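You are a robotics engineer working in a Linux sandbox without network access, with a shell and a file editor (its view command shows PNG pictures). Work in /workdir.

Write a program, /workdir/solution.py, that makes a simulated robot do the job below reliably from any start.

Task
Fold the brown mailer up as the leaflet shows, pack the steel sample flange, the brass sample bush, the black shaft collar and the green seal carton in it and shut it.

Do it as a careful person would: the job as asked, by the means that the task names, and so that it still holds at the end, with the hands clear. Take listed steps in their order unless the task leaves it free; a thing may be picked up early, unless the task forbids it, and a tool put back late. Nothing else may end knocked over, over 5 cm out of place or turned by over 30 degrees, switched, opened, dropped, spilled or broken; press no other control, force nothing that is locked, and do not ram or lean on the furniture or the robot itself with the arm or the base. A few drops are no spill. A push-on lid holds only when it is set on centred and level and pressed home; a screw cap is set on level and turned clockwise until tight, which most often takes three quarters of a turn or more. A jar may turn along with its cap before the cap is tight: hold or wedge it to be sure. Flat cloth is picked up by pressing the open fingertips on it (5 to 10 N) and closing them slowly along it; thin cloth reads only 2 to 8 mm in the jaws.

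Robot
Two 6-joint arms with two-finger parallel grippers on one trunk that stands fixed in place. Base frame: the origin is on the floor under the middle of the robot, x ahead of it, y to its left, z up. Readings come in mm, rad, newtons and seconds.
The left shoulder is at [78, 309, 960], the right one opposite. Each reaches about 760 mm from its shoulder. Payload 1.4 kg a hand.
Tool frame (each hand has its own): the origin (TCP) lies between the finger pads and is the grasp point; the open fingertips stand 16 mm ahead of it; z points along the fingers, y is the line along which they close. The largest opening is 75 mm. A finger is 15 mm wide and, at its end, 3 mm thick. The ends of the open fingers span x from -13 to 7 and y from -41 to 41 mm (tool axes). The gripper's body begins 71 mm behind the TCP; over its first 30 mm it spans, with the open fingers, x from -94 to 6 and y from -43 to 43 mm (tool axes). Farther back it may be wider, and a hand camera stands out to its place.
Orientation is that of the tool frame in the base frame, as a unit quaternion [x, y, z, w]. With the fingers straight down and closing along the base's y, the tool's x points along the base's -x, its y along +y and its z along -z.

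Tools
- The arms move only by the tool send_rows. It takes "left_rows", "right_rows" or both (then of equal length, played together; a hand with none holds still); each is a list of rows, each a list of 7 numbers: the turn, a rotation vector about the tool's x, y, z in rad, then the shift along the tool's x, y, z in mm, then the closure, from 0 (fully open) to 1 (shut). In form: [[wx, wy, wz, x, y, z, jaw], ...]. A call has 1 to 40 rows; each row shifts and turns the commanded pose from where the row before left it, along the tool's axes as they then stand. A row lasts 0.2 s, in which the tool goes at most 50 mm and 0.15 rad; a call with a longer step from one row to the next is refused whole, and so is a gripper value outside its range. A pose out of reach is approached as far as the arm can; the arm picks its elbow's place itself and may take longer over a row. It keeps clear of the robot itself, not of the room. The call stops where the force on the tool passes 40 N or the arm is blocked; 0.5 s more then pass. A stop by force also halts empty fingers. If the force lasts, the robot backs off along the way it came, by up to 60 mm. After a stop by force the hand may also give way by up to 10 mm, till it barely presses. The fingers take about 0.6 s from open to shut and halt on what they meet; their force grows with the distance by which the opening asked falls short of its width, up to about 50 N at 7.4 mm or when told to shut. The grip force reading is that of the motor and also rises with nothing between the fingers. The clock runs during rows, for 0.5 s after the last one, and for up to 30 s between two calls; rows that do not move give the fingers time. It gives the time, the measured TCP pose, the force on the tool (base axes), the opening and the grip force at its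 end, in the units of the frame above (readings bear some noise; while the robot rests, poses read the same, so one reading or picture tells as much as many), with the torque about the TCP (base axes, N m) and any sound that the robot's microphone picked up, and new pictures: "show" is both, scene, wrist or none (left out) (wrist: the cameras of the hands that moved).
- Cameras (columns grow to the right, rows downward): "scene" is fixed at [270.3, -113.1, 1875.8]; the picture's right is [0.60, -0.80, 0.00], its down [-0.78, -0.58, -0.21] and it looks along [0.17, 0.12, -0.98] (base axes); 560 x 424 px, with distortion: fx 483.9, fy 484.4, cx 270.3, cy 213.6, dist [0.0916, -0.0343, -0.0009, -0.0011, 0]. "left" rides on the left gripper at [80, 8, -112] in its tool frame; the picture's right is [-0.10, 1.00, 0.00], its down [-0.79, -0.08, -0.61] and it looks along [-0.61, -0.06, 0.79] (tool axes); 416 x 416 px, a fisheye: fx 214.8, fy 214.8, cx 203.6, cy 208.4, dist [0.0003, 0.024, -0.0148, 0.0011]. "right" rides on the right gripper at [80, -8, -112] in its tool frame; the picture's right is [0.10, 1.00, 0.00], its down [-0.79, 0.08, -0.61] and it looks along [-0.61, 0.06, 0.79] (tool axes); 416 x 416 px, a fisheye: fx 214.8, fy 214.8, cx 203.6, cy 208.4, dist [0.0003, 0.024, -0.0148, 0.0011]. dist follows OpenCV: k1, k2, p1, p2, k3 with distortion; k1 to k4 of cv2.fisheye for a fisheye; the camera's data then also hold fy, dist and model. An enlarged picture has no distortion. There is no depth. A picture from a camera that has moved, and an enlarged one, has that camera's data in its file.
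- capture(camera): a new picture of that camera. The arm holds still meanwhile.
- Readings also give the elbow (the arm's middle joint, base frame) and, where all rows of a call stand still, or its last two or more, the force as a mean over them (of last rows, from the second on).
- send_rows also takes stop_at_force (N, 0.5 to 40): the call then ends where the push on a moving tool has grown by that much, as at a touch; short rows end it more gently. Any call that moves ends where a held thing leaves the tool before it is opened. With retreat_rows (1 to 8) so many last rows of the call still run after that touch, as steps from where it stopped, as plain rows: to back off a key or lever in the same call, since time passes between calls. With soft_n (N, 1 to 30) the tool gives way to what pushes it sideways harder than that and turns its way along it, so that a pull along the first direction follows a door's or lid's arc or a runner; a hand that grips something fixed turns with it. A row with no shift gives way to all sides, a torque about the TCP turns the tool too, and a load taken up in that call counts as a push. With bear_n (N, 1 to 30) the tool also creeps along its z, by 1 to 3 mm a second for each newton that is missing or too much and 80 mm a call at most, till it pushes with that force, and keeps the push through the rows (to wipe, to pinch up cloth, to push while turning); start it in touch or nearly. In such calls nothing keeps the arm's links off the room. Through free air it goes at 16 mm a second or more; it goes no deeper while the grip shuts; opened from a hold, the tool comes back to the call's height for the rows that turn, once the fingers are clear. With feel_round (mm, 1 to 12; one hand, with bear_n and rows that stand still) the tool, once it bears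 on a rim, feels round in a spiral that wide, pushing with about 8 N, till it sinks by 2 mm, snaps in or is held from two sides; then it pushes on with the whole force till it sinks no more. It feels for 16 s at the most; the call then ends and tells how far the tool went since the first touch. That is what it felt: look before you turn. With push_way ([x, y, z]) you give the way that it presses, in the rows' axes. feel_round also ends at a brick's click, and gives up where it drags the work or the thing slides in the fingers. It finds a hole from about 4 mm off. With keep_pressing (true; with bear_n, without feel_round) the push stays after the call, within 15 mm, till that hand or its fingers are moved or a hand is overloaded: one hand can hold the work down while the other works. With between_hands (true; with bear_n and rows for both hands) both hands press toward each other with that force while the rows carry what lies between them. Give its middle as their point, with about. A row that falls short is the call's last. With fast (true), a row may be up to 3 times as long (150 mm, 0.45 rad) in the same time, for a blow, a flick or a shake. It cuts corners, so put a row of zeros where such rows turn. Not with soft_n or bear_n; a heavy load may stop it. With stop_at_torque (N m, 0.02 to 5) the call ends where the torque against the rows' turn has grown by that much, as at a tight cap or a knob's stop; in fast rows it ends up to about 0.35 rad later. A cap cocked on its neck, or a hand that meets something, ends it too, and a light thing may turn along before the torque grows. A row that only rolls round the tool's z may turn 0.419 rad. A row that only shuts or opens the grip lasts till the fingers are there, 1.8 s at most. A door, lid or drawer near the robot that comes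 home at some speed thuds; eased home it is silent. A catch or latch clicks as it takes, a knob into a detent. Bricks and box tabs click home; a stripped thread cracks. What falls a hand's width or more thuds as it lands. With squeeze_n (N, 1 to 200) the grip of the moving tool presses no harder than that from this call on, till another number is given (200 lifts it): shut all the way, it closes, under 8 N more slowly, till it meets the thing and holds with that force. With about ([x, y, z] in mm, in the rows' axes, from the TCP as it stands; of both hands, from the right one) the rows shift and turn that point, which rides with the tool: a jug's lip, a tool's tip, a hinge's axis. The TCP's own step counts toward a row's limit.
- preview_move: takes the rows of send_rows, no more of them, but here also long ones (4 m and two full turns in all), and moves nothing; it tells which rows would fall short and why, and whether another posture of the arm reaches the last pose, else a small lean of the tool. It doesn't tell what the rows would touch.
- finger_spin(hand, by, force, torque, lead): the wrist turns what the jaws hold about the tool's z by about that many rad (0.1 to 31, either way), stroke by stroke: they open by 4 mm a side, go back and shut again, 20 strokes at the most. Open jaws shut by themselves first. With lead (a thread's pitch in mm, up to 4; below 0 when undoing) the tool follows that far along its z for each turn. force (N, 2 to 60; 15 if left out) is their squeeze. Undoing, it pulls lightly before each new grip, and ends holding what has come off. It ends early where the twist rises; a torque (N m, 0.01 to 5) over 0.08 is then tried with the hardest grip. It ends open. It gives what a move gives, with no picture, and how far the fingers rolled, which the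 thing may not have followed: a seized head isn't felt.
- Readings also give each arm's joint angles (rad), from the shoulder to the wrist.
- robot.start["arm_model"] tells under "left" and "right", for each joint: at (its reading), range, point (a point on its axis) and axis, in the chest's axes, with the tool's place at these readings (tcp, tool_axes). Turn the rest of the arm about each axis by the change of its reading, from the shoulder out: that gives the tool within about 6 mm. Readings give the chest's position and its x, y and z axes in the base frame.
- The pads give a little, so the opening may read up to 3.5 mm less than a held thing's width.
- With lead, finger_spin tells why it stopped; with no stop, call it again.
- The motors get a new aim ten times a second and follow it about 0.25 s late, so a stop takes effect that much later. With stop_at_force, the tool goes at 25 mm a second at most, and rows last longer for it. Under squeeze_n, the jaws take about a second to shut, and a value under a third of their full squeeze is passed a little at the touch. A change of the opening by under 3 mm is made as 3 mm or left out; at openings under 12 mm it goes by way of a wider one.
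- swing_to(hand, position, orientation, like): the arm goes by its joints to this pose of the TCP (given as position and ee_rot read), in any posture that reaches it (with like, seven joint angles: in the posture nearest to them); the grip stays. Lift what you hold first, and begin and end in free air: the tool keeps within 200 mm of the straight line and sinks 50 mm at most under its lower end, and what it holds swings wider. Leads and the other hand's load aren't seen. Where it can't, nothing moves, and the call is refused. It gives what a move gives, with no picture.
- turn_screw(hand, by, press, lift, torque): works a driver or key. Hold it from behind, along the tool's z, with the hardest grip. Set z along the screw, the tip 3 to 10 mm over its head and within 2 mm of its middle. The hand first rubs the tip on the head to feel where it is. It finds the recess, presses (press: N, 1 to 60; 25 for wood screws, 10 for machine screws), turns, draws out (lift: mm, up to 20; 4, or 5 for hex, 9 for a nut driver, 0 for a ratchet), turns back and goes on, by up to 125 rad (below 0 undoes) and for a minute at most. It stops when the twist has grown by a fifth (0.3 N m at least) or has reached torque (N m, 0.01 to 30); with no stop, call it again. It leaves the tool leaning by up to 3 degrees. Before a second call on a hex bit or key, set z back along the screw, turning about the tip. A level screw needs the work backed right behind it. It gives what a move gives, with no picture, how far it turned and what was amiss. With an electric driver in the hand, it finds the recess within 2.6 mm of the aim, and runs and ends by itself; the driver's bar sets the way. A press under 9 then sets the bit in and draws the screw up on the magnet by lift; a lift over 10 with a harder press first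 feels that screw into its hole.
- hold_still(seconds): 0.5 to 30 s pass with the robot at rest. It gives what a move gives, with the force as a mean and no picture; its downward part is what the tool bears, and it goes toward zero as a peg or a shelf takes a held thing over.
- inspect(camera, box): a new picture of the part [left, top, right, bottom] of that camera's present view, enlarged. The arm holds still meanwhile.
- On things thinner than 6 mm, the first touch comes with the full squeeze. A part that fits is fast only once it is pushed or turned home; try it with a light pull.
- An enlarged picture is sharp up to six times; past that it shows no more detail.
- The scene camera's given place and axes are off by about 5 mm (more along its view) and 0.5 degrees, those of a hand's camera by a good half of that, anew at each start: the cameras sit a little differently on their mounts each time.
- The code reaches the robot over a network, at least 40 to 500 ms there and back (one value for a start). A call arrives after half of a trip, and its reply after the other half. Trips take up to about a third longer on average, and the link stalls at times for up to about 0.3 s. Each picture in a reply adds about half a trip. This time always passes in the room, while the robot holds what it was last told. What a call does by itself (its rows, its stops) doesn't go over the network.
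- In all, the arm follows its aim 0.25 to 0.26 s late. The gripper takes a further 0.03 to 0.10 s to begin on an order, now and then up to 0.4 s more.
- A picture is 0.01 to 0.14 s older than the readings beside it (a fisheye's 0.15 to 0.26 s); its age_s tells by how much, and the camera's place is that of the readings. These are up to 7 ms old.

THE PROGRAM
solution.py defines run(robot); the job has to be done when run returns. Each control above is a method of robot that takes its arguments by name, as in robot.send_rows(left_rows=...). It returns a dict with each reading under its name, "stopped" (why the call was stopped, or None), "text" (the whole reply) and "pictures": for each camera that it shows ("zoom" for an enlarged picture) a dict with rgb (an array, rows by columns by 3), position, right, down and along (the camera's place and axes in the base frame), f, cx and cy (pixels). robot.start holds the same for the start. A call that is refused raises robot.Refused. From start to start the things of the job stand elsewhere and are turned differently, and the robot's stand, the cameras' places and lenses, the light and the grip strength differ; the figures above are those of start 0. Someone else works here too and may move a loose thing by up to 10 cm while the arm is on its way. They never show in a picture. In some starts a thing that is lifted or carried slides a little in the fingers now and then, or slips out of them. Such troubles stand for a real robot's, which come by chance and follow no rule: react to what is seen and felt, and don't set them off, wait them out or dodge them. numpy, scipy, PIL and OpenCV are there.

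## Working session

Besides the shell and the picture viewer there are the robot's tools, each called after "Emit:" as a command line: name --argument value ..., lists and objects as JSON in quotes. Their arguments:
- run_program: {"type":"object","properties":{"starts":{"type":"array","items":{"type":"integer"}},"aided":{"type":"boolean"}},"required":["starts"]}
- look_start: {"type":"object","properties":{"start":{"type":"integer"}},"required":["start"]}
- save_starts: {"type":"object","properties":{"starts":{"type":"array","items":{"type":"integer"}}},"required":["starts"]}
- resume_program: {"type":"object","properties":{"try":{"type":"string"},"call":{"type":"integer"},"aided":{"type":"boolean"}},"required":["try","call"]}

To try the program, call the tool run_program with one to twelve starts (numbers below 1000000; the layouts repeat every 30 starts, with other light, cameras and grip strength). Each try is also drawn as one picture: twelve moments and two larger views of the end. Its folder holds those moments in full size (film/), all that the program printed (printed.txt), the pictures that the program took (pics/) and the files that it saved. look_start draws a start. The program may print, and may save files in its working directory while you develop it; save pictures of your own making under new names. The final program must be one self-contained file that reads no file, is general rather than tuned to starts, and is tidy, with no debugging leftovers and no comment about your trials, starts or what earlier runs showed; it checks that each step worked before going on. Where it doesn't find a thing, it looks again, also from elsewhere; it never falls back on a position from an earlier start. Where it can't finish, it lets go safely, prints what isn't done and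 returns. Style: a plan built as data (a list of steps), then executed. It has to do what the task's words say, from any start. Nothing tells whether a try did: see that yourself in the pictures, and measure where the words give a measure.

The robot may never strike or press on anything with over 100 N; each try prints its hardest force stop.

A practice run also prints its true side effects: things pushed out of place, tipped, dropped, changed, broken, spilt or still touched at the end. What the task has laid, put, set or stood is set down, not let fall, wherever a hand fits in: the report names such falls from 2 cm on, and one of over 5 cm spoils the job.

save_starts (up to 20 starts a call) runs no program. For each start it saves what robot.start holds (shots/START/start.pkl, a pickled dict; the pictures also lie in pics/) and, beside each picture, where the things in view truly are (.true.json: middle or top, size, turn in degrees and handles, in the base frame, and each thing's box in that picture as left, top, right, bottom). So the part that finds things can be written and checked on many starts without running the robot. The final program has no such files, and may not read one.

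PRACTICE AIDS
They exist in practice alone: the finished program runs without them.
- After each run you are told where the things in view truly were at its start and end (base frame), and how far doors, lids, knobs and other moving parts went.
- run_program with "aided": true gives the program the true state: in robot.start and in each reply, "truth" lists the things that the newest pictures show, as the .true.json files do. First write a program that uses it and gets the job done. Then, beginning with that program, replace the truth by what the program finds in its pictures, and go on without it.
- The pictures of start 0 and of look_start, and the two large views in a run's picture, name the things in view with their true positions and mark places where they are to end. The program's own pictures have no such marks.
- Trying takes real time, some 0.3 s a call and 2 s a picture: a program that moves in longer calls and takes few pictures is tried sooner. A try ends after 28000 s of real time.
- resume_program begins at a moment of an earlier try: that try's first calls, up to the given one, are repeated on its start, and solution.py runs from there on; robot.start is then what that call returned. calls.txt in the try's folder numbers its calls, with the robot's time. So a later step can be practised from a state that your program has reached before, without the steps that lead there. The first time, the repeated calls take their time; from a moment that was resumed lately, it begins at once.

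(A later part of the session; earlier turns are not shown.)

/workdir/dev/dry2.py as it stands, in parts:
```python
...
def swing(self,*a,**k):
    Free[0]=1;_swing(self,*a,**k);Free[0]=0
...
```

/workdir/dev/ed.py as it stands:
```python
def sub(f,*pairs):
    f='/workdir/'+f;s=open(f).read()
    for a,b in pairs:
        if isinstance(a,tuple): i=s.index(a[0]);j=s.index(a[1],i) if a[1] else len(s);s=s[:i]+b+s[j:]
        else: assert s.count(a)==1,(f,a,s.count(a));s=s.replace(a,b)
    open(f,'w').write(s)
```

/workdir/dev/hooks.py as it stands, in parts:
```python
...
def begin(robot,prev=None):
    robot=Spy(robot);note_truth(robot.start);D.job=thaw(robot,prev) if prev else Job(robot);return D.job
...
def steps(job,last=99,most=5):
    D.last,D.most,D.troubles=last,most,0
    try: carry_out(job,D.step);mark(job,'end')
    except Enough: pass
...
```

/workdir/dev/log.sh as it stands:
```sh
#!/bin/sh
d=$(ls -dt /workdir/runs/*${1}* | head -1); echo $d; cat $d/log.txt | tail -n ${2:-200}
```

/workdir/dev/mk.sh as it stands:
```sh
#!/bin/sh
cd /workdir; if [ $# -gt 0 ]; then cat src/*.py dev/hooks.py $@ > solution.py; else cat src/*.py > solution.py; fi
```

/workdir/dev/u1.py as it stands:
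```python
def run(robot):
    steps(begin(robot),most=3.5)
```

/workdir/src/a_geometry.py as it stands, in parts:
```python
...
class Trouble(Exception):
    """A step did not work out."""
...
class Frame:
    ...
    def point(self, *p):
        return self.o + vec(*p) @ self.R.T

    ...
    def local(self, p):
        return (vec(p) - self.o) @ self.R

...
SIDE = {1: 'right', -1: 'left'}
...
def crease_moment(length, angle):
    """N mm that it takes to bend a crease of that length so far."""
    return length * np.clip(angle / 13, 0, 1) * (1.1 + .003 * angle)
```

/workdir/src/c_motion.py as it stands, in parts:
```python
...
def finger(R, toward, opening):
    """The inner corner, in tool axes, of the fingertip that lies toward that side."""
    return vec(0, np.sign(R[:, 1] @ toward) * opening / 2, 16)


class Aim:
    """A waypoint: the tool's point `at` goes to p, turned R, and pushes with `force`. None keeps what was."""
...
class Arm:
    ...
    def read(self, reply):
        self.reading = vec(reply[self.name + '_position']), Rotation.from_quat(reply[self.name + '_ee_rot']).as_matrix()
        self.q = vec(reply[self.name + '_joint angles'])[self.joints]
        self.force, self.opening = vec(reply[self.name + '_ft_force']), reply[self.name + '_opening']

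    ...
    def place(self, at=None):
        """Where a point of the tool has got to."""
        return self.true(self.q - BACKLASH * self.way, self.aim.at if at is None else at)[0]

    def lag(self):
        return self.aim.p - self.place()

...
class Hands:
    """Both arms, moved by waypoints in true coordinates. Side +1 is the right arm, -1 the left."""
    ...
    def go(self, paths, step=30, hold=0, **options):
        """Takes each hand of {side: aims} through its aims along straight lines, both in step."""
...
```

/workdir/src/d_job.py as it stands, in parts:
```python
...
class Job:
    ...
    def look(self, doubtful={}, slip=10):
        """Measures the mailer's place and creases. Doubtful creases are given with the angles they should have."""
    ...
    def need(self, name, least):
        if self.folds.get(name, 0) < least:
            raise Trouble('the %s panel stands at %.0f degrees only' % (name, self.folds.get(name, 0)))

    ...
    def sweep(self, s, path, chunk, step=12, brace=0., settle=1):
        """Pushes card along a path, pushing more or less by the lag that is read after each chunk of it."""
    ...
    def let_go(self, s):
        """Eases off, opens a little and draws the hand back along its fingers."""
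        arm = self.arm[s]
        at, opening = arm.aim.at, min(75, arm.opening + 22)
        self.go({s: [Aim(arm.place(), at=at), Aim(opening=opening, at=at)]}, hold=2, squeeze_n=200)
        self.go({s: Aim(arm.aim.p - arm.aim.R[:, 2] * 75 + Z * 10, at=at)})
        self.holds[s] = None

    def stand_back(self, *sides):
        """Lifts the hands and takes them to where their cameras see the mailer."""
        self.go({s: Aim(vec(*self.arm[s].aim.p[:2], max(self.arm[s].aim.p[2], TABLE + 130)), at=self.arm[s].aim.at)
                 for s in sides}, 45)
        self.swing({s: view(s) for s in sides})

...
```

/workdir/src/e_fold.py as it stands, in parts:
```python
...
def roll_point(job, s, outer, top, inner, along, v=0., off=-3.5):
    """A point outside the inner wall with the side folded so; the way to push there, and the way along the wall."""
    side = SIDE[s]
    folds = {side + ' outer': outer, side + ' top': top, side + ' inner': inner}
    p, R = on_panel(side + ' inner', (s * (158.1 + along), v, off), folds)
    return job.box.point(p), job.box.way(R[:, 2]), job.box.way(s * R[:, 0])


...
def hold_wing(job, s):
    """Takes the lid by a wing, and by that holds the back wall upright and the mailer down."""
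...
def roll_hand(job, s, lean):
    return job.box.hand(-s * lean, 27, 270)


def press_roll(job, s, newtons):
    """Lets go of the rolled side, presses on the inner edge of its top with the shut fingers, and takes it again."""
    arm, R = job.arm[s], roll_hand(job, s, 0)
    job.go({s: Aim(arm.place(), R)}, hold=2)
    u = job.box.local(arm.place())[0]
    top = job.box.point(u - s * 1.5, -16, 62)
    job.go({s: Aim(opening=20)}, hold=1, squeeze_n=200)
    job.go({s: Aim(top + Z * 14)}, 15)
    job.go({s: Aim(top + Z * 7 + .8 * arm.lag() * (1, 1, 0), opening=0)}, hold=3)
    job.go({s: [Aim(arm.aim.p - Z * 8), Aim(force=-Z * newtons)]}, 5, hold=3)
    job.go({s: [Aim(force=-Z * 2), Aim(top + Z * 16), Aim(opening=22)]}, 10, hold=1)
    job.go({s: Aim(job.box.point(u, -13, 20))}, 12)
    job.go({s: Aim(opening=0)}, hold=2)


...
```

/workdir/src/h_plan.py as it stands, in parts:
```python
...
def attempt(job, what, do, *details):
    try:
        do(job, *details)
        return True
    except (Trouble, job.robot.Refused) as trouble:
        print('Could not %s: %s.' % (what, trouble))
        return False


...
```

```bash
cd /workdir && python3 - <<'E'
import sys; sys.path.insert(0,'dev')
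from ed import sub
s=open('src/e_fold.py').read()
i=s.index('def press_roll')
s=s[:i]+'''def take_roll(job, s, u):
    """Lowers the open fingers astride the rolled side and shuts them."""
    job.go({s: Aim(job.box.point(u, -13, 20))}, 12)
    job.go({s: Aim(opening=0)}, hold=2, squeeze_n=200)


def press_roll(job, s, newtons):
    """Lets go of the rolled side, presses on the inner edge of its top with the shut fingers, and takes it again."""
    arm = job.arm[s]
    job.go({s: Aim(arm.place(), roll_hand(job, s, 0))}, hold=2)
    u = job.box.local(arm.place())[0]
    top = job.box.point(u - s * 1.5, -16, 62)
    job.go({s: Aim(opening=20)}, hold=1, squeeze_n=200)
    job.go({s: Aim(top + Z * 14)}, 15)
    job.go({s: Aim(top + Z * 7 + .8 * arm.lag() * (1, 1, 0), opening=0)}, hold=3)
    job.go({s: [Aim(arm.aim.p - Z * 8), Aim(force=-Z * newtons)]}, 5, hold=3)
    job.go({s: [Aim(force=-Z * 2), Aim(top + Z * 16), Aim(opening=22)]}, 10, hold=1)
    take_roll(job, s, u)


def lock_tab(job, s):
    """Draws the tab into its slot by rocking and sliding the fingers, and presses it home till it clicks."""
    arm, side = job.arm[s], SIDE[s]
    job.folds.update({side + ' outer': 90, side + ' top': 75, side + ' inner': 105, side + ' front ear': 90,
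                      side + ' back ear': 90, 'front': 88, 'back': 89})
    for newtons in (18, 22, 26):
        job.go({s: Aim(arm.aim.p, roll_hand(job, s, -8), force=-Z * 10)}, hold=2)
        job.go({s: Aim(arm.place(), roll_hand(job, s, -2))}, hold=4, squeeze_n=9)
        job.go({s: Aim(arm.aim.p - Z * 9, force=-Z * 12)}, hold=3)
        press_roll(job, s, newtons)
        if 'click' in job.hands.heard:
            job.locked.add(s)
            return job.folds.update({side + ' top': 92, side + ' inner': 88})
    raise Trouble('the tab has not clicked')


def roll_over(job, s):
    """Rolls the inner wall over the ears with one finger and pinches it to the outer wall."""
    box, arm, inward, v = job.box, job.arm[s], job.box.way(-s, 0, 0), -16

    def lean_on(which, p, lean, opening, force=(0, 0, 0)):
        R = roll_hand(job, s, lean)
        return Aim(p, R, opening, force, finger(R, which * inward, opening))
    job.swing({s: lean_on(1, box.point(s * 225, v, 125), 40, 75)})
    job.go({s: [lean_on(1, box.point(s * 205, v, 70), 40, 75), lean_on(1, box.point(s * 175, v, 62), 40, 75)]})
    path = []
    for outer, top, inner, opening, lean in ((48, 4, 0, 75, 40), (64, 6, 2, 75, 28), (80, 9, 4, 75, 20), (90, 20, 6, 75, 20),
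                                             (90, 35, 9, 75, 24), (90, 48, 12, 75, 28), (90, 60, 24, 75, 32),
                                             (90, 68, 36, 70, 35), (90, 72, 43, 66, 36), (90, 75, 48, 62, 36)):
        p, way, along = roll_point(job, s, outer, top, inner, 32, v, -2)
        push = crease_moment(97, top) / 48
        path.append((lean_on(1, p, lean, opening, along * push * .6 * (inner > 20)), way, push))
    job.sweep(s, path, 2, settle=0)
    job.go({s: lean_on(1, arm.aim.p, 36, 45, arm.aim.force)})
    p = arm.place(finger(arm.aim.R, -inward, 45))
    job.go({s: [lean_on(-1, p, 29, 38, -Z * 2), lean_on(-1, p, 20, 32, -Z * 2)]})
    p = box.point(s * 89.8, v + 3, 20)
    for _ in range(3):
        job.go({s: Aim(p + inward * 9, roll_hand(job, s, -2), 28)}, 6)
        job.go({s: [Aim(p + inward * 6, roll_hand(job, s, 0), 22), Aim(p + inward * 3, roll_hand(job, s, 5), 16),
                    Aim(p, roll_hand(job, s, 9), 8)]}, 3, hold=2, squeeze_n=200)
        if arm.opening < 12:
            break
    job.go({s: Aim(p, roll_hand(job, s, 2))})
    job.go({s: Aim(arm.place(), opening=0)}, hold=2)


def roll_side(job, s):
    """Rolls a side over and locks it, and then holds the mailer by it."""
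    side = SIDE[s]
    if s in job.locked:
        return
    if job.holds[-s] != 'side wall':
        hold_wing(job, -s)
        job.look({side + ' outer': job.folds[side + ' outer']})
        job.need(side + ' outer', 22)
    job.hands.heard = ''
    if job.folds[side + ' top'] + job.folds[side + ' inner'] < 160:
        roll_over(job, s)
    else:
        job.swing({s: Aim(job.box.point(s * 85, -35, 110), roll_hand(job, s, 0), 36)})
        take_roll(job, s, s * 87)
    lock_tab(job, s)
    job.go({s: Aim(job.arm[s].place(), force=-Z * 12)}, hold=2)
    job.holds[s] = 'side wall'
    job.let_go(-s)
    job.stand_back(-s)
    job.look()
'''
open('src/e_fold.py','w').write(s)
E
cat > dev/u2.py <<'E'
def run(robot):
    job=begin(robot,'069_start37');inner=Hands.send
    global lock_tab
    real=lock_tab;done=set()
    def lock_tab(job,s):
        if s in done: return real(job,s)
        done.add(s);side=SIDE[s]
        job.folds.update({side + ' outer': 90, side + ' top': 75, side + ' inner': 105, side + ' front ear': 90, side + ' back ear': 90, 'front': 88, 'back': 89})
        raise Trouble('faked')
    steps(job,last=16,most=4.5)
E
GAP=24 J=.3 python3 dev/dry2.py dev/u1.py 14 | tail -15; sh dev/mk.sh dev/u2.py; grep -n "side wall" src/*.py
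```

```text
== c3 t0 17 pack the brass sample bush
== c3 t0 18 pack the black shaft collar
  r attempt:46/pack:195 g335 h99 t49 x216..407 j0.24 l0 m99  
== c3 t0 19 pack the green seal carton
== c3 t0 20 fold the left wing in
== c3 t0 21 fold the right wing in
  ~l fold_wing:31/hold_front:156 g136 h99 t109 x287..464 j0.73 l0 m99 l.lw:24 
== c3 t0 22 fold the flap
  ~rl free_hands:86/stand_back:80 g149 h99 t136 x286..472 j0.64 l0 m99 l.lw:14 
  ~rl attempt:46/fold_flap:63 g185 h99 t191 x309..551 j0.57 l0 m99 r.fl:22 
  r attempt:46/fold_flap:66 g217 h99 t131 x222..528 j0.25 l0 m99  
== c3 t0 23 tuck the flap in
== c3 t0 24 shut the lid
The mailer is folded, packed and shut.
== c3 t0 end
src/e_fold.py:186:# ---------------------------------------------------------------- ears and side walls
src/e_fold.py:361:    if job.holds[-s] != 'side wall':
src/e_fold.py:373:    job.holds[s] = 'side wall'
src/f_pack.py:184:    """Takes a sample over the side wall and stands it in its place, coming from in front of the lid."""
```

Emit:
resume_program --try "069_start37" --call 286 --aided true

```text
start 37: the program ran to its end; ended at 850 s after 122 calls; force stops 0; side effects: sample box left side is still touched; sample box left inner is still touched; picture: runs/071_start37/film.png
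truly, at the start (base frame, mm): brown mailer middle [433.0, -92.0, 721.0], turned -81.0 degrees; steel sample flange middle [423.0, 196.0, 729.0], turned -154.0 degrees; brown mailer inside top [437.0, -92.0, 723.0], turned -81.0 degrees; brass sample bush middle [573.0, 195.0, 730.0], turned -97.0 degrees; black shaft collar middle [561.0, -293.0, 729.0], turned 113.0 degrees; green seal carton middle [363.0, -327.0, 729.0], turned 10.0 degrees; brown mailer right front ear middle [372.0, -216.0, 721.0], turned to -0.0 degrees (shut 90.0, open 0.0); brown mailer front wall middle [354.0, -105.0, 721.0], turned to 0.0 degrees (shut 90.0, open 0.0); brown mailer right outer wall middle [451.0, -214.0, 721.0], turned to -0.0 degrees (shut 90.0, open 0.0); brown mailer right wall top middle [456.0, -246.0, 721.0], turned to -0.0 degrees (shut 90.0, open 0.0); brown mailer right inner wall middle [461.0, -277.0, 721.0], turned to -0.0 degrees (shut 90.0, open 0.0); brown mailer left inner wall middle [405.0, 92.0, 721.0], turned to -0.0 degrees (shut 90.0, open 0.0); brown mailer left front ear middle [338.0, 7.0, 721.0], turned to -0.0 degrees (shut 90.0, open 0.0); brown mailer left wall top middle [410.0, 61.0, 721.0], turned to -0.0 degrees (shut 90.0, open 0.0); brown mailer left outer wall middle [414.0, 29.0, 721.0], turned to -0.0 degrees (shut 90.0, open 0.0); brown mailer right back ear middle [528.0, -192.0, 721.0], turned to 0.0 degrees (shut 90.0, open 0.0)
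truly, at the end (base frame, mm): brown mailer middle [402.0, 10.0, 721.0], turned -93.0 degrees; steel sample flange middle [393.0, 458.0, 729.0], turned -162.0 degrees; brown mailer inside top [406.0, 10.0, 723.0], turned -93.0 degrees; brass sample bush middle [478.0, 456.0, 730.0], turned -123.0 degrees; black shaft collar middle [388.0, -457.0, 729.0], turned 127.0 degrees; green seal carton middle [558.0, -456.0, 729.0], turned 113.0 degrees; brown mailer left front ear middle [378.0, 102.0, 749.0], turned to 89.5 degrees (shut 90.0, open 0.0); brown mailer left inner wall middle [407.0, 97.0, 751.0], turned to 86.4 degrees (shut 90.0, open 0.0); brown mailer left outer wall middle [407.0, 104.0, 751.0], turned to 90.0 degrees (shut 90.0, open 0.0); brown mailer left wall top middle [407.0, 100.0, 779.0], turned to 94.2 degrees (shut 90.0, open 0.0); brown mailer front wall middle [350.0, 13.0, 750.0], turned to 89.4 degrees (shut 90.0, open 0.0); brown mailer left lid wing middle [461.0, 110.0, 830.0], turned to -1.3 degrees (shut 90.0, open 0.0); brown mailer back wall middle [453.0, 8.0, 751.0], turned to 90.2 degrees (shut 90.0, open 0.0); brown mailer right lid wing middle [449.0, -95.0, 830.0], turned to -1.3 degrees (shut 90.0, open 0.0); brown mailer lid middle [455.0, 8.0, 829.0], turned to -2.0 degrees (shut 90.0, open 0.0); brown mailer right wall top middle [397.0, -80.0, 779.0], turned to 92.6 degrees (shut 90.0, open 0.0)
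truly, parts that move: brown mailer right front ear turns from 90 (shut) to 0 (open) degrees: -0 at the start, -0 to 94.5 on the way, 89.5 at the end; brown mailer front wall turns from 90 (shut) to 0 (open) degrees: 0 at the start, 0 to 89.4 on the way, 89.4 at the end; brown mailer right outer wall turns from 90 (shut) to 0 (open) degrees: -0 at the start, -0 to 90.7 on the way, 89.5 at the end; brown mailer right wall top turns from 90 (shut) to 0 (open) degrees: -0 at the start, -0 to 97 on the way, 92.6 at the end; brown mailer right inner wall turns from 90 (shut) to 0 (open) degrees: -0 at the start, -0 to 110.2 on the way, 86.7 at the end; brown mailer left inner wall turns from 90 (shut) to 0 (open) degrees: -0 at the start, -0 to 108.7 on the way, 86.4 at the end; brown mailer left front ear turns from 90 (shut) to 0 (open) degrees: -0 at the start, -0 to 94 on the way, 89.5 at the end; brown mailer left wall top turns from 90 (shut) to 0 (open) degrees: -0 at the start, -0 to 98.1 on the way, 94.2 at the end
Could not roll and lock the right side: faked.
Could not roll and lock the left side: faked.
```

```bash
cd /workdir && sh dev/log.sh 071 | cut -c1-150 | awk 'NR>18'
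```

```text
c306 R 56,-18,56 e1,-2,-1 F1,-1,3 op70 rt=70 ri=36
c307 R 60,-18,42 e2,-2,-4 F-1,0,3 op62 rt=91
c308 R 61,-18,41 e3,-2,-5 F1,-0,-0 op45 rfe=90 ro=88 rt=94 rbe=93
c309 R 99,-14,16 e-0,-1,-1 F1,-2,2 op31 ri=55 rbe=90
c310 R 84,-15,19 e4,-2,-1 F2,-2,1 op28 rt=97 ri=62
c311 R 92,-13,18 e2,-0,-2 F-5,1,-2 op12 rt=68 ri=110
c312 R 93,-13,19 e4,-0,-1 F2,-0,0 op9 rt=73 ri=107
c313 R 94,-12,18 e0,1,-1 F-2,2,-1 op9
TROUBLE Trouble('faked')
== c313 t679 14 stand clear
c314 R 94,-11,18 e0,1,0 F1,-2,0 op30 ri=104
c315 R 94,-45,97 e-2,1,2 F-2,1,-1 op30
c316 L -71,52,116 e-0,3,4 F1,0,-1 op24 rt=76 @405,8,-92,0
c317 lid=-2
c318 R 97,-47,133 e1,-0,3 F0,-0,-1 op30
   look c321 err -1,-0,-0.2 lfe 85(94) bw 90(69) rt 77(76) ri 105(103) ro 91(90)
== c321 t692 10 fold the right ears in
== c321 t692 11 fold the left ears in
== c321 t692 12 raise the left side
== c321 t692 13 raise the right side
== c321 t692 14 roll and lock the right side
   look c325 err -1,0,-0.1 lfe 85(94) bw 90(69)
c327 L -69,52,117 e1,1,1 F-0,-0,1 op50
c328 L -70,51,113 e0,-1,-3 F-1,-0,2 op2 bw=91
c329 L -73,52,108 e-3,-5,-8 F1,-1,11 op2
   look c331 err -2,-1,0.5 lfe 85(94) bw 89(91) lid -1(-4)
   look c333 err -2,-1,0.5 lfe 85(94) ro 93(90)
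c334 R 84,-35,110 e-1,-0,0 F1,0,0 op36 ri=101
c335 R 86,-13,20 e-1,-0,0 F1,-1,1 op36
c336 R 90,-13,20 e3,0,0 F3,-2,2 op9
   !! heard: click
c337 R 88,-19,20 e1,-6,-0 F7,-4,11 op10 ro=90 rt=82 ri=98 @403,12,-94,1
c338 R 88,-16,20 e-1,2,0 F-2,1,-2 op10 fw=88
c339 R 89,-19,7 e0,-0,-4 F-1,2,8 op10 rt=86 ri=95
c340 R 89,-17,8 e1,2,1 F-2,1,-1 op10
c341 R 89,-17,8 e1,2,1 F-2,1,-2 op20
c342 R 89,-14,76 e1,2,-0 F-0,0,-0 op20
c343 R 86,-14,71 e-1,3,2 F1,0,1
c344 R 88,-21,57 e2,-3,-4 F-0,1,20 rt=95 ri=84
c345 R 88,-17,78 e0,-1,0 F0,-1,-1 op22
c346 R 89,-12,22 e0,1,2 F-0,0,0 op22
c347 R 89,-11,21 e-0,2,1 F-2,1,1 op9
c348 R 89,-13,19 e0,-2,-2 F-0,-0,10 op9
c349 L -71,51,110 e1,-1,2 F1,2,-0 op24
c350 @403,11,-92,0
   look c354 err 1,-1,-0.4 lfe 85(94)
== c354 t750 15 roll and lock the left side
c355 L -227,-18,125 e-2,-2,-0 F-1,-1,1
c356 L -174,-18,62 e1,-2,-0 F-1,1,1
c357 L -132,-18,91 e2,-2,2 F-1,1,-1 lt=3 lo=68
c358 L -79,-16,95 e1,0,-1 F-2,0,1 li=13 lt=17 lo=90
c359 L -63,-17,82 e-2,-1,-0 F-2,-0,4 lt=44
c360 L -55,-18,56 e0,-2,-1 F0,0,1 op70 lt=88
c361 L -58,-18,46 e0,-2,0 F-0,1,3 op62 li=16 lt=98
c362 L -61,-19,45 e-2,-3,-1 F-1,0,1 op45 li=20
c363 L -97,-14,25 e2,-0,4 F-1,-1,2 op31 li=42 lfe=91
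c364 L -82,-12,23 e-1,1,3 F-2,-1,2 op28 li=58 lbe=90
c365 L -89,-12,22 e1,1,2 F5,1,2 op12 li=108 lt=69
c366 L -90,-11,23 e-0,2,3 F-0,-0,1 op10
c367 L -91,-11,23 e-0,0,-0 F3,-0,-3 op9
TROUBLE Trouble('faked')
== c367 t778 15 stand clear
c368 R 89,-8,18 e-1,1,-0 F0,0,1 op31 lt=73
c369 R 89,-42,101 e-1,1,5 F-2,0,-1 op31
c370 L -93,-10,23 e-1,1,0 F1,1,-1 op30 li=103 lt=76 @405,13,-93,0
c371 L -94,-49,98 e-1,-4,-1 F-0,1,-1 op30
c372 R 92,-45,131 e2,-2,1 F-0,-0,-2 op31 L -95,-49,129 e-2,-4,-1 F1,1,-2 op30
   look c375 err -1,-2,0.4 lt 77(76) li 105(103) lo 91(90)
== c375 t790 10 fold the right ears in
== c375 t790 11 fold the left ears in
== c375 t790 12 raise the left side
== c375 t790 13 raise the right side
== c375 t790 14 roll and lock the right side
== c375 t790 15 roll and lock the left side
   look c379 err -1,-1,0.4 bw 88(91)
c381 R 70,51,117 e-0,-2,2 F1,1,2 op50
c382 R 71,50,113 e1,-3,-3 F1,-0,1 op2 rw=0
c383 R 73,53,108 e3,-3,-8 F-2,-1,10 op2 rw=-2 lid=-5
   look c385 err -0,-2,-0.5 bw 89(91) lid -2(-5)
   look c387 err 0,-2,-0.3 lo 91(90)
c388 L -85,-37,107 e-0,-2,-3 F-1,-1,0 op36 li=101 lt=78 @403,13,-93,0
c389 L -87,-14,20 e-0,-1,-0 F-0,-2,2 op36
c390 L -89,-13,19 e-2,-0,-1 F-1,-2,1 op9
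   !! heard: click
c391 L -87,-18,19 e-0,-5,-1 F-8,-5,12 op10 li=98 lt=82 @401,11,-92,1
c392 L -88,-16,19 e-0,2,-1 F0,2,-1 op9
c393 L -86,-18,11 e1,0,1 F1,0,11 op9
c394 L -87,-16,12 e-0,2,1 F1,1,0 op9
c395 L -85,-16,12 e1,1,1 F-0,1,-1 op20
c396 L -86,-15,75 e-1,1,-1 F-0,0,-1 op20
c397 L -86,-15,68 e-1,1,-1 F-0,-0,2
c398 L -86,-20,58 e-1,-3,-3 F-1,-0,19 li=85 lt=94 @402,10,-93,0
c399 L -85,-16,79 e0,0,1 F-0,-0,-1 op22
c400 L -86,-12,20 e1,1,-0 F1,-0,1 op22
c401 L -87,-11,20 e-0,2,-0 F0,-0,2 op9
c402 L -88,-14,17 e-1,-3,-2 F0,-4,12 op9
c403 R 75,55,110 e2,-0,2 F-1,-0,1 op24
c404 lid=-2
   look c408 err -1,-2,0.3
== c408 t849 16 stop
```

```bash
cd /workdir && sed -i 's/except (Trouble, job.robot.Refused) as trouble:/except (Trouble, ValueError, job.robot.Refused) as trouble:/' src/h_plan.py && cat dev/u1.py && sh dev/mk.sh dev/u1.py && mkdir -p bak/src_072 && cp src/*.py bak/src_072/
```

```text
def run(robot):
    steps(begin(robot),most=3.5)
```

Emit:
run_program --starts '[51,42,43,44,45,46,47,48,54,57,31,32]' --aided true

```text
start 51: the program ran to its end; ended at 992 s after 579 calls; force stops 0; side effects: none; picture: runs/072_start51/film.png
truly, at the start (base frame, mm): brown mailer middle [436.0, 30.0, 721.0], turned -104.0 degrees; steel sample flange middle [446.0, 288.0, 729.0], turned -107.0 degrees; brown mailer inside top [440.0, 29.0, 723.0], turned -104.0 degrees; brass sample bush middle [573.0, 208.0, 730.0], turned 119.0 degrees; black shaft collar middle [524.0, -455.0, 729.0], turned -19.0 degrees; green seal carton middle [594.0, -201.0, 729.0], turned -25.0 degrees; brown mailer left front ear middle [387.0, 158.0, 721.0], turned to -0.0 degrees (shut 90.0, open 0.0); brown mailer left inner wall middle [482.0, 211.0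, 721.0], turned to -0.0 degrees (shut 90.0, open 0.0); brown mailer right inner wall middle [391.0, -151.0, 721.0], turned to -0.0 degrees (shut 90.0, open 0.0); brown mailer left wall top middle [474.0, 180.0, 721.0], turned to -0.0 degrees (shut 90.0, open 0.0)
truly, at the end (base frame, mm): brown mailer right wall top middle [403.0, -91.0, 780.0], turned to 90.0 degrees (shut 90.0, open 0.0); brown mailer left wall top middle [411.0, 90.0, 779.0], turned to 91.8 degrees (shut 90.0, open 0.0); brown mailer right lid wing middle [405.0, -82.0, 756.0], turned to 92.6 degrees (shut 90.0, open 0.0); brown mailer left lid wing middle [411.0, 80.0, 756.0], turned to 92.7 degrees (shut 90.0, open 0.0); brown mailer right outer wall middle [403.0, -94.0, 751.0], turned to 89.5 degrees (shut 90.0, open 0.0); brown mailer right inner wall middle [404.0, -87.0, 751.0], turned to 89.3 degrees (shut 90.0, open 0.0); brown mailer left outer wall middle [411.0, 93.0, 751.0], turned to 89.5 degrees (shut 90.0, open 0.0); brown mailer left inner wall middle [410.0, 86.0, 751.0], turned to 87.5 degrees (shut 90.0, open 0.0); brown mailer lid middle [407.0, -1.0, 777.0], turned to 91.4 degrees (shut 90.0, open 0.0); brown mailer front wall middle [355.0, 1.0, 750.0], turned to 89.1 degrees (shut 90.0, open 0.0); brown mailer back wall middle [458.0, -3.0, 751.0], turned to 91.3 degrees (shut 90.0, open 0.0)
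truly, parts that move: brown mailer left front ear turns from 90 (shut) to 0 (open) degrees: -0 at the start, -12.2 to 161.2 on the way, 89.4 at the end; brown mailer left inner wall turns from 90 (shut) to 0 (open) degrees: -0 at the start, -0 to 108.9 on the way, 87.5 at the end; brown mailer right inner wall turns from 90 (shut) to 0 (open) degrees: -0 at the start, -0 to 111.7 on the way, 89.3 at the end; brown mailer left wall top turns from 90 (shut) to 0 (open) degrees: -0 at the start, -0 to 98.6 on the way, 91.8 at the end; brown mailer left outer wall turns from 90 (shut) to 0 (open) degrees: -0 at the start, -0 to 90.5 on the way, 89.5 at the end; brown mailer right wall top turns from 90 (shut) to 0 (open) degrees: -0 at the start, -0 to 92.9 on the way, 90 at the end; brown mailer right outer wall turns from 90 (shut) to 0 (open) degrees: -0 at the start, -0 to 90.7 on the way, 89.5 at the end; brown mailer right back ear turns from 90 (shut) to 0 (open) degrees: 0 at the start, -12.4 to 167.8 on the way, 89.4 at the end
The mailer is folded, packed and shut.

start 42: the program ran to its end; ended at 1105 s after 619 calls; force stops 0; side effects: none; picture: runs/072_start42/film.png
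truly, at the start (base frame, mm): brown mailer middle [508.0, 23.0, 721.0], turned -137.0 degrees; steel sample flange middle [554.0, 270.0, 729.0], turned 54.0 degrees; brown mailer inside top [511.0, 20.0, 723.0], turned -137.0 degrees; brass sample bush middle [395.0, 184.0, 730.0], turned 165.0 degrees; black shaft collar middle [543.0, -303.0, 729.0], turned -14.0 degrees; green seal carton middle [427.0, -246.0, 729.0], turned 94.0 degrees; brown mailer right inner wall middle [372.0, -104.0, 721.0], turned to -0.0 degrees (shut 90.0, open 0.0); brown mailer right wall top middle [395.0, -83.0, 721.0], turned to -0.0 degrees (shut 90.0, open 0.0); brown mailer right outer wall middle [419.0, -61.0, 721.0], turned to -0.0 degrees (shut 90.0, open 0.0); brown mailer right front ear middle [372.0, 4.0, 721.0], turned to -0.0 degrees (shut 90.0, open 0.0); brown mailer right back ear middle [480.0, -112.0, 721.0], turned to 0.0 degrees (shut 90.0, open 0.0); brown mailer right lid wing middle [541.0, -165.0, 721.0], turned to 0.0 degrees (shut 90.0, open 0.0); brown mailer front wall middle [454.0, 81.0, 721.0], turned to 0.0 degrees (shut 90.0, open 0.0); brown mailer back wall middle [563.0, -37.0, 721.0], turned to -0.0 degrees (shut 90.0, open 0.0); brown mailer lid middle [617.0, -94.0, 721.0], turned to -0.0 degrees (shut 90.0, open 0.0); brown mailer tuck flap middle [668.0, -150.0, 721.0], turned to -0.0 degrees (shut 90.0, open 0.0)
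truly, at the end (base frame, mm): brown mailer right wall top middle [407.0, -87.0, 779.0], turned to 91.6 degrees (shut 90.0, open 0.0); brown mailer left wall top middle [421.0, 93.0, 779.0], turned to 91.5 degrees (shut 90.0, open 0.0); brown mailer right lid wing middle [408.0, -77.0, 756.0], turned to 93.5 degrees (shut 90.0, open 0.0); brown mailer left lid wing middle [421.0, 84.0, 756.0], turned to 91.6 degrees (shut 90.0, open 0.0); brown mailer right outer wall middle [406.0, -90.0, 751.0], turned to 89.5 degrees (shut 90.0, open 0.0); brown mailer right inner wall middle [407.0, -83.0, 751.0], turned to 87.6 degrees (shut 90.0, open 0.0); brown mailer left outer wall middle [421.0, 97.0, 751.0], turned to 89.5 degrees (shut 90.0, open 0.0); brown mailer left inner wall middle [420.0, 89.0, 751.0], turned to 87.8 degrees (shut 90.0, open 0.0); brown mailer lid middle [414.0, 3.0, 777.0], turned to 91.4 degrees (shut 90.0, open 0.0); brown mailer front wall middle [362.0, 7.0, 750.0], turned to 89.1 degrees (shut 90.0, open 0.0); brown mailer back wall middle [464.0, -1.0, 751.0], turned to 91.3 degrees (shut 90.0, open 0.0)
truly, parts that move: brown mailer right inner wall turns from 90 (shut) to 0 (open) degrees: -0 at the start, -0 to 108.9 on the way, 87.6 at the end; brown mailer right wall top turns from 90 (shut) to 0 (open) degrees: -0 at the start, -0 to 97 on the way, 91.6 at the end; brown mailer right outer wall turns from 90 (shut) to 0 (open) degrees: -0 at the start, -2 to 90.5 on the way, 89.5 at the end; brown mailer right front ear turns from 90 (shut) to 0 (open) degrees: -0 at the start, -9.4 to 161.6 on the way, 89.4 at the end; brown mailer right back ear turns from 90 (shut) to 0 (open) degrees: 0 at the start, -16.6 to 143 on the way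, 89.4 at the end; brown mailer right lid wing turns from 90 (shut) to 0 (open) degrees: 0 at the start, 0 to 172 on the way, 93.5 at the end; brown mailer front wall turns from 90 (shut) to 0 (open) degrees: 0 at the start, 0 to 141 on the way, 89.1 at the end; brown mailer back wall turns from 90 (shut) to 0 (open) degrees: -0 at the start, -0.1 to 143.7 on the way, 91.3 at the end
The mailer is folded, packed and shut.

start 43: the program ran to its end; ended at 1159 s after 591 calls; force stops 0; side effects: none; picture: runs/072_start43/film.png
truly, at the start (base frame, mm): brown mailer middle [402.0, -75.0, 721.0], turned -116.0 degrees; steel sample flange middle [287.0, 226.0, 729.0], turned 87.0 degrees; brown mailer inside top [406.0, -77.0, 723.0], turned -116.0 degrees; brass sample bush middle [563.0, 191.0, 730.0], turned 13.0 degrees; black shaft collar middle [458.0, -284.0, 729.0], turned -95.0 degrees; green seal carton middle [548.0, -313.0, 729.0], turned -116.0 degrees; brown mailer right wall top middle [334.0, -214.0, 721.0], turned to -0.0 degrees (shut 90.0, open 0.0); brown mailer right inner wall middle [320.0, -242.0, 721.0], turned to -0.0 degrees (shut 90.0, open 0.0); brown mailer right outer wall middle [348.0, -185.0, 721.0], turned to -0.0 degrees (shut 90.0, open 0.0); brown mailer right back ear middle [424.0, -210.0, 721.0], turned to 0.0 degrees (shut 90.0, open 0.0); brown mailer right front ear middle [282.0, -141.0, 721.0], turned to -0.0 degrees (shut 90.0, open 0.0); brown mailer right lid wing middle [500.0, -237.0, 721.0], turned to 0.0 degrees (shut 90.0, open 0.0); brown mailer back wall middle [474.0, -110.0, 721.0], turned to -0.0 degrees (shut 90.0, open 0.0); brown mailer left front ear middle [380.0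, 61.0, 721.0], turned to -0.0 degrees (shut 90.0, open 0.0); brown mailer lid middle [545.0, -145.0, 721.0], turned to -0.0 degrees (shut 90.0, open 0.0); brown mailer front wall middle [330.0, -40.0, 721.0], turned to 0.0 degrees (shut 90.0, open 0.0)
truly, at the end (base frame, mm): brown mailer right wall top middle [390.0, -83.0, 779.0], turned to 92.1 degrees (shut 90.0, open 0.0); brown mailer left wall top middle [402.0, 97.0, 779.0], turned to 91.1 degrees (shut 90.0, open 0.0); brown mailer right lid wing middle [391.0, -74.0, 756.0], turned to 94.8 degrees (shut 90.0, open 0.0); brown mailer right outer wall middle [389.0, -87.0, 751.0], turned to 89.5 degrees (shut 90.0, open 0.0); brown mailer right inner wall middle [390.0, -80.0, 751.0], turned to 87.2 degrees (shut 90.0, open 0.0); brown mailer left lid wing middle [402.0, 87.0, 756.0], turned to 92.6 degrees (shut 90.0, open 0.0); brown mailer left outer wall middle [402.0, 100.0, 751.0], turned to 89.5 degrees (shut 90.0, open 0.0); brown mailer left inner wall middle [402.0, 93.0, 751.0], turned to 88.2 degrees (shut 90.0, open 0.0); brown mailer lid middle [396.0, 7.0, 777.0], turned to 91.4 degrees (shut 90.0, open 0.0); brown mailer front wall middle [344.0, 10.0, 750.0], turned to 89.1 degrees (shut 90.0, open 0.0); brown mailer back wall middle [447.0, 3.0, 751.0], turned to 91.3 degrees (shut 90.0, open 0.0); leaflet middle [759.0, -44.0, 853.0], turned -82.0 degrees
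truly, parts that move: brown mailer right wall top turns from 90 (shut) to 0 (open) degrees: -0 at the start, -0 to 97.4 on the way, 92.1 at the end; brown mailer right inner wall turns from 90 (shut) to 0 (open) degrees: -0 at the start, -0 to 108.7 on the way, 87.2 at the end; brown mailer right outer wall turns from 90 (shut) to 0 (open) degrees: -0 at the start, -0 to 90.5 on the way, 89.5 at the end; brown mailer right back ear turns from 90 (shut) to 0 (open) degrees: 0 at the start, -14.2 to 141.7 on the way, 89.4 at the end; brown mailer right front ear turns from 90 (shut) to 0 (open) degrees: -0 at the start, -11.6 to 160.6 on the way, 89.4 at the end; brown mailer right lid wing turns from 90 (shut) to 0 (open) degrees: 0 at the start, -3.7 to 169.1 on the way, 94.8 at the end; brown mailer back wall turns from 90 (shut) to 0 (open) degrees: -0 at the start, -0 to 142.9 on the way, 91.3 at the end; brown mailer left front ear turns from 90 (shut) to 0 (open) degrees: -0 at the start, -11.6 to 162 on the way, 89.4 at the end
The mailer is folded, packed and shut.

start 44: the program ran to its end; ended at 1056 s after 591 calls; force stops 0; side effects: none; picture: runs/072_start44/film.png
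truly, at the start (base frame, mm): brown mailer middle [414.0, -15.0, 721.0], turned -84.0 degrees; steel sample flange middle [363.0, 288.0, 729.0], turned -167.0 degrees; brown mailer inside top [418.0, -15.0, 723.0], turned -84.0 degrees; brass sample bush middle [500.0, 265.0, 730.0], turned 93.0 degrees; black shaft collar middle [505.0, -233.0, 729.0], turned 64.0 degrees; green seal carton middle [566.0, -346.0, 729.0], turned -19.0 degrees; brown mailer left inner wall middle [395.0, 170.0, 721.0], turned to -0.0 degrees (shut 90.0, open 0.0); brown mailer left wall top middle [398.0, 139.0, 721.0], turned to -0.0 degrees (shut 90.0, open 0.0); brown mailer left outer wall middle [402.0, 107.0, 721.0], turned to -0.0 degrees (shut 90.0, open 0.0); brown mailer left front ear middle [324.0, 89.0, 721.0], turned to -0.0 degrees (shut 90.0, open 0.0); brown mailer left back ear middle [481.0, 105.0, 721.0], turned to 0.0 degrees (shut 90.0, open 0.0); brown mailer front wall middle [334.0, -23.0, 721.0], turned to 0.0 degrees (shut 90.0, open 0.0); brown mailer left lid wing middle [563.0, 104.0, 721.0], turned to 0.0 degrees (shut 90.0, open 0.0); brown mailer back wall middle [494.0, -7.0, 721.0], turned to -0.0 degrees (shut 90.0, open 0.0); brown mailer lid middle [573.0, 1.0, 721.0], turned to -0.0 degrees (shut 90.0, open 0.0); brown mailer right front ear middle [347.0, -135.0, 721.0], turned to -0.0 degrees (shut 90.0, open 0.0)
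truly, at the end (base frame, mm): brown mailer right wall top middle [390.0, -90.0, 779.0], turned to 91.1 degrees (shut 90.0, open 0.0); brown mailer left wall top middle [394.0, 91.0, 779.0], turned to 91.2 degrees (shut 90.0, open 0.0); brown mailer right lid wing middle [391.0, -80.0, 756.0], turned to 94.0 degrees (shut 90.0, open 0.0); brown mailer left lid wing middle [394.0, 82.0, 756.0], turned to 93.1 degrees (shut 90.0, open 0.0); brown mailer right outer wall middle [390.0, -93.0, 751.0], turned to 89.5 degrees (shut 90.0, open 0.0); brown mailer right inner wall middle [390.0, -86.0, 751.0], turned to 88.2 degrees (shut 90.0, open 0.0); brown mailer left outer wall middle [394.0, 94.0, 751.0], turned to 89.5 degrees (shut 90.0, open 0.0); brown mailer left inner wall middle [394.0, 87.0, 751.0], turned to 88.1 degrees (shut 90.0, open 0.0); brown mailer lid middle [392.0, 1.0, 777.0], turned to 91.4 degrees (shut 90.0, open 0.0); brown mailer front wall middle [340.0, 2.0, 750.0], turned to 89.1 degrees (shut 90.0, open 0.0); brown mailer tuck flap middle [343.0, 2.0, 749.0], turned to 88.2 degrees (shut 90.0, open 0.0); brown mailer back wall middle [443.0, 0.0, 751.0], turned to 91.3 degrees (shut 90.0, open 0.0)
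truly, parts that move: brown mailer left inner wall turns from 90 (shut) to 0 (open) degrees: -0 at the start, -0 to 112.4 on the way, 88.1 at the end; brown mailer left wall top turns from 90 (shut) to 0 (open) degrees: -0 at the start, -0 to 98.5 on the way, 91.2 at the end; brown mailer left outer wall turns from 90 (shut) to 0 (open) degrees: -0 at the start, -0 to 90.5 on the way, 89.5 at the end; brown mailer left front ear turns from 90 (shut) to 0 (open) degrees: -0 at the start, -9.1 to 161.3 on the way, 89.4 at the end; brown mailer left back ear turns from 90 (shut) to 0 (open) degrees: 0 at the start, -17.6 to 154 on the way, 89.5 at the end; brown mailer front wall turns from 90 (shut) to 0 (open) degrees: 0 at the start, 0 to 140.8 on the way, 89.1 at the end; brown mailer left lid wing turns from 90 (shut) to 0 (open) degrees: 0 at the start, -2.9 to 169.1 on the way, 93.1 at the end; brown mailer back wall turns from 90 (shut) to 0 (open) degrees: -0 at the start, -0.1 to 144 on the way, 91.3 at the end
The mailer is folded, packed and shut.

start 45: the program ran to its end; ended at 1151 s after 636 calls; force stops 0; side effects: none; picture: runs/072_start45/film.png
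truly, at the start (base frame, mm): brown mailer middle [370.0, 107.0, 721.0], turned -116.0 degrees; steel sample flange middle [425.0, 379.0, 729.0], turned 93.0 degrees; brown mailer inside top [374.0, 105.0, 723.0], turned -116.0 degrees; brass sample bush middle [617.0, 173.0, 730.0], turned -83.0 degrees; black shaft collar middle [516.0, -195.0, 729.0], turned -130.0 degrees; green seal carton middle [381.0, -258.0, 729.0], turned -68.0 degrees; brown mailer left front ear middle [349.0, 243.0, 721.0], turned to -0.0 degrees (shut 90.0, open 0.0); brown mailer front wall middle [298.0, 143.0, 721.0], turned to 0.0 degrees (shut 90.0, open 0.0); brown mailer right inner wall middle [287.0, -60.0, 721.0], turned to -0.0 degrees (shut 90.0, open 0.0); brown mailer left outer wall middle [424.0, 217.0, 721.0], turned to -0.0 degrees (shut 90.0, open 0.0); brown mailer right wall top middle [301.0, -32.0, 721.0], turned to -0.0 degrees (shut 90.0, open 0.0); brown mailer left wall top middle [439.0, 246.0, 721.0], turned to -0.0 degrees (shut 90.0, open 0.0); brown mailer right outer wall middle [316.0, -3.0, 721.0], turned to -0.0 degrees (shut 90.0, open 0.0); brown mailer left inner wall middle [453.0, 274.0, 721.0], turned to -0.0 degrees (shut 90.0, open 0.0); brown mailer right front ear middle [249.0, 42.0, 721.0], turned to -0.0 degrees (shut 90.0, open 0.0); brown mailer right back ear middle [391.0, -29.0, 721.0], turned to 0.0 degrees (shut 90.0, open 0.0)
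truly, at the end (base frame, mm): brown mailer left wall top middle [409.0, 103.0, 779.0], turned to 92.1 degrees (shut 90.0, open 0.0); brown mailer right wall top middle [401.0, -77.0, 779.0], turned to 92.1 degrees (shut 90.0, open 0.0); brown mailer left lid wing middle [409.0, 94.0, 756.0], turned to 92.0 degrees (shut 90.0, open 0.0); brown mailer left outer wall middle [409.0, 107.0, 751.0], turned to 89.5 degrees (shut 90.0, open 0.0); brown mailer left inner wall middle [408.0, 100.0, 751.0], turned to 87.2 degrees (shut 90.0, open 0.0); brown mailer right lid wing middle [402.0, -68.0, 756.0], turned to 92.7 degrees (shut 90.0, open 0.0); brown mailer right outer wall middle [401.0, -80.0, 751.0], turned to 89.5 degrees (shut 90.0, open 0.0); brown mailer right inner wall middle [401.0, -73.0, 751.0], turned to 87.2 degrees (shut 90.0, open 0.0); brown mailer lid middle [405.0, 13.0, 777.0], turned to 91.4 degrees (shut 90.0, open 0.0); brown mailer front wall middle [353.0, 15.0, 750.0], turned to 89.1 degrees (shut 90.0, open 0.0); brown mailer back wall middle [456.0, 11.0, 751.0], turned to 91.3 degrees (shut 90.0, open 0.0); leaflet middle [783.0, 112.0, 853.0], turned -81.0 degrees
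truly, parts that move: brown mailer left front ear turns from 90 (shut) to 0 (open) degrees: -0 at the start, -6.8 to 161.4 on the way, 89.4 at the end; brown mailer front wall turns from 90 (shut) to 0 (open) degrees: 0 at the start, 0 to 139.9 on the way, 89.1 at the end; brown mailer right inner wall turns from 90 (shut) to 0 (open) degrees: -0 at the start, -0 to 111.3 on the way, 87.2 at the end; brown mailer left outer wall turns from 90 (shut) to 0 (open) degrees: -0 at the start, -0 to 90.5 on the way, 89.5 at the end; brown mailer right wall top turns from 90 (shut) to 0 (open) degrees: -0 at the start, -0 to 95.2 on the way, 92.1 at the end; brown mailer left wall top turns from 90 (shut) to 0 (open) degrees: -0 at the start, -0 to 98.6 on the way, 92.1 at the end; brown mailer right outer wall turns from 90 (shut) to 0 (open) degrees: -0 at the start, -0 to 90.5 on the way, 89.5 at the end; brown mailer left inner wall turns from 90 (shut) to 0 (open) degrees: -0 at the start, -0 to 108.7 on the way, 87.2 at the end
Could not clear the right of the table: the black shaft collar is not in the fingers.
Could not pack the steel sample flange: a move was stopped: stopped in row 6 (left hand): the held thing left the tool; the commanded pose is now the measured one.
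The mailer is folded, packed and shut.

start 46: the program ran to its end; ended at 1153 s after 575 calls; force stops 0; side effects: none; picture: runs/072_start46/film.png
truly, at the start (base frame, mm): brown mailer middle [411.0, 11.0, 721.0], turned 39.0 degrees; steel sample flange middle [471.0, 241.0, 729.0], turned 173.0 degrees; brown mailer inside top [408.0, 14.0, 723.0], turned 39.0 degrees; brass sample bush middle [397.0, 398.0, 730.0], turned 30.0 degrees; black shaft collar middle [400.0, -371.0, 729.0], turned -40.0 degrees; green seal carton middle [453.0, -226.0, 729.0], turned -53.0 degrees; brown mailer left wall top middle [290.0, -86.0, 721.0], turned to -0.0 degrees (shut 90.0, open 0.0); brown mailer left inner wall middle [265.0, -105.0, 721.0], turned to -0.0 degrees (shut 90.0, open 0.0); brown mailer left outer wall middle [315.0, -65.0, 721.0], turned to -0.0 degrees (shut 90.0, open 0.0); brown mailer left front ear middle [372.0, -121.0, 721.0], turned to -0.0 degrees (shut 90.0, open 0.0); brown mailer left back ear middle [274.0, 3.0, 721.0], turned to 0.0 degrees (shut 90.0, open 0.0); brown mailer front wall middle [461.0, -52.0, 721.0], turned to 0.0 degrees (shut 90.0, open 0.0); brown mailer back wall middle [360.0, 74.0, 721.0], turned to -0.0 degrees (shut 90.0, open 0.0); brown mailer left lid wing middle [231.0, 72.0, 721.0], turned to 0.0 degrees (shut 90.0, open 0.0); brown mailer lid middle [311.0, 136.0, 721.0], turned to -0.0 degrees (shut 90.0, open 0.0); brown mailer right front ear middle [548.0, 19.0, 721.0], turned to -0.0 degrees (shut 90.0, open 0.0)
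truly, at the end (base frame, mm): brown mailer left wall top middle [400.0, 102.0, 779.0], turned to 91.7 degrees (shut 90.0, open 0.0); brown mailer right wall top middle [396.0, -78.0, 779.0], turned to 91.1 degrees (shut 90.0, open 0.0); brown mailer left lid wing middle [401.0, 93.0, 756.0], turned to 93.5 degrees (shut 90.0, open 0.0); brown mailer left outer wall middle [401.0, 106.0, 751.0], turned to 89.5 degrees (shut 90.0, open 0.0); brown mailer left inner wall middle [400.0, 98.0, 751.0], turned to 87.5 degrees (shut 90.0, open 0.0); brown mailer right lid wing middle [397.0, -69.0, 756.0], turned to 93.1 degrees (shut 90.0, open 0.0); brown mailer right outer wall middle [396.0, -81.0, 751.0], turned to 89.5 degrees (shut 90.0, open 0.0); brown mailer lid middle [398.0, 12.0, 777.0], turned to 91.4 degrees (shut 90.0, open 0.0); brown mailer right inner wall middle [396.0, -74.0, 751.0], turned to 88.2 degrees (shut 90.0, open 0.0); brown mailer front wall middle [346.0, 13.0, 750.0], turned to 89.1 degrees (shut 90.0, open 0.0); brown mailer tuck flap middle [349.0, 13.0, 749.0], turned to 88.2 degrees (shut 90.0, open 0.0); brown mailer back wall middle [449.0, 11.0, 751.0], turned to 91.3 degrees (shut 90.0, open 0.0)
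truly, parts that move: brown mailer left wall top turns from 90 (shut) to 0 (open) degrees: -0 at the start, -0 to 98.2 on the way, 91.7 at the end; brown mailer left inner wall turns from 90 (shut) to 0 (open) degrees: -0 at the start, -0 to 108.9 on the way, 87.5 at the end; brown mailer left outer wall turns from 90 (shut) to 0 (open) degrees: -0 at the start, -0 to 90.6 on the way, 89.5 at the end; brown mailer left front ear turns from 90 (shut) to 0 (open) degrees: -0 at the start, -10.6 to 161.4 on the way, 89.4 at the end; brown mailer left back ear turns from 90 (shut) to 0 (open) degrees: 0 at the start, -18.4 to 161.8 on the way, 89.5 at the end; brown mailer front wall turns from 90 (shut) to 0 (open) degrees: 0 at the start, 0 to 141.5 on the way, 89.1 at the end; brown mailer back wall turns from 90 (shut) to 0 (open) degrees: -0 at the start, -0.1 to 144.4 on the way, 91.3 at the end; brown mailer left lid wing turns from 90 (shut) to 0 (open) degrees: 0 at the start, -2.1 to 171.7 on the way, 93.5 at the end
The mailer is folded, packed and shut.

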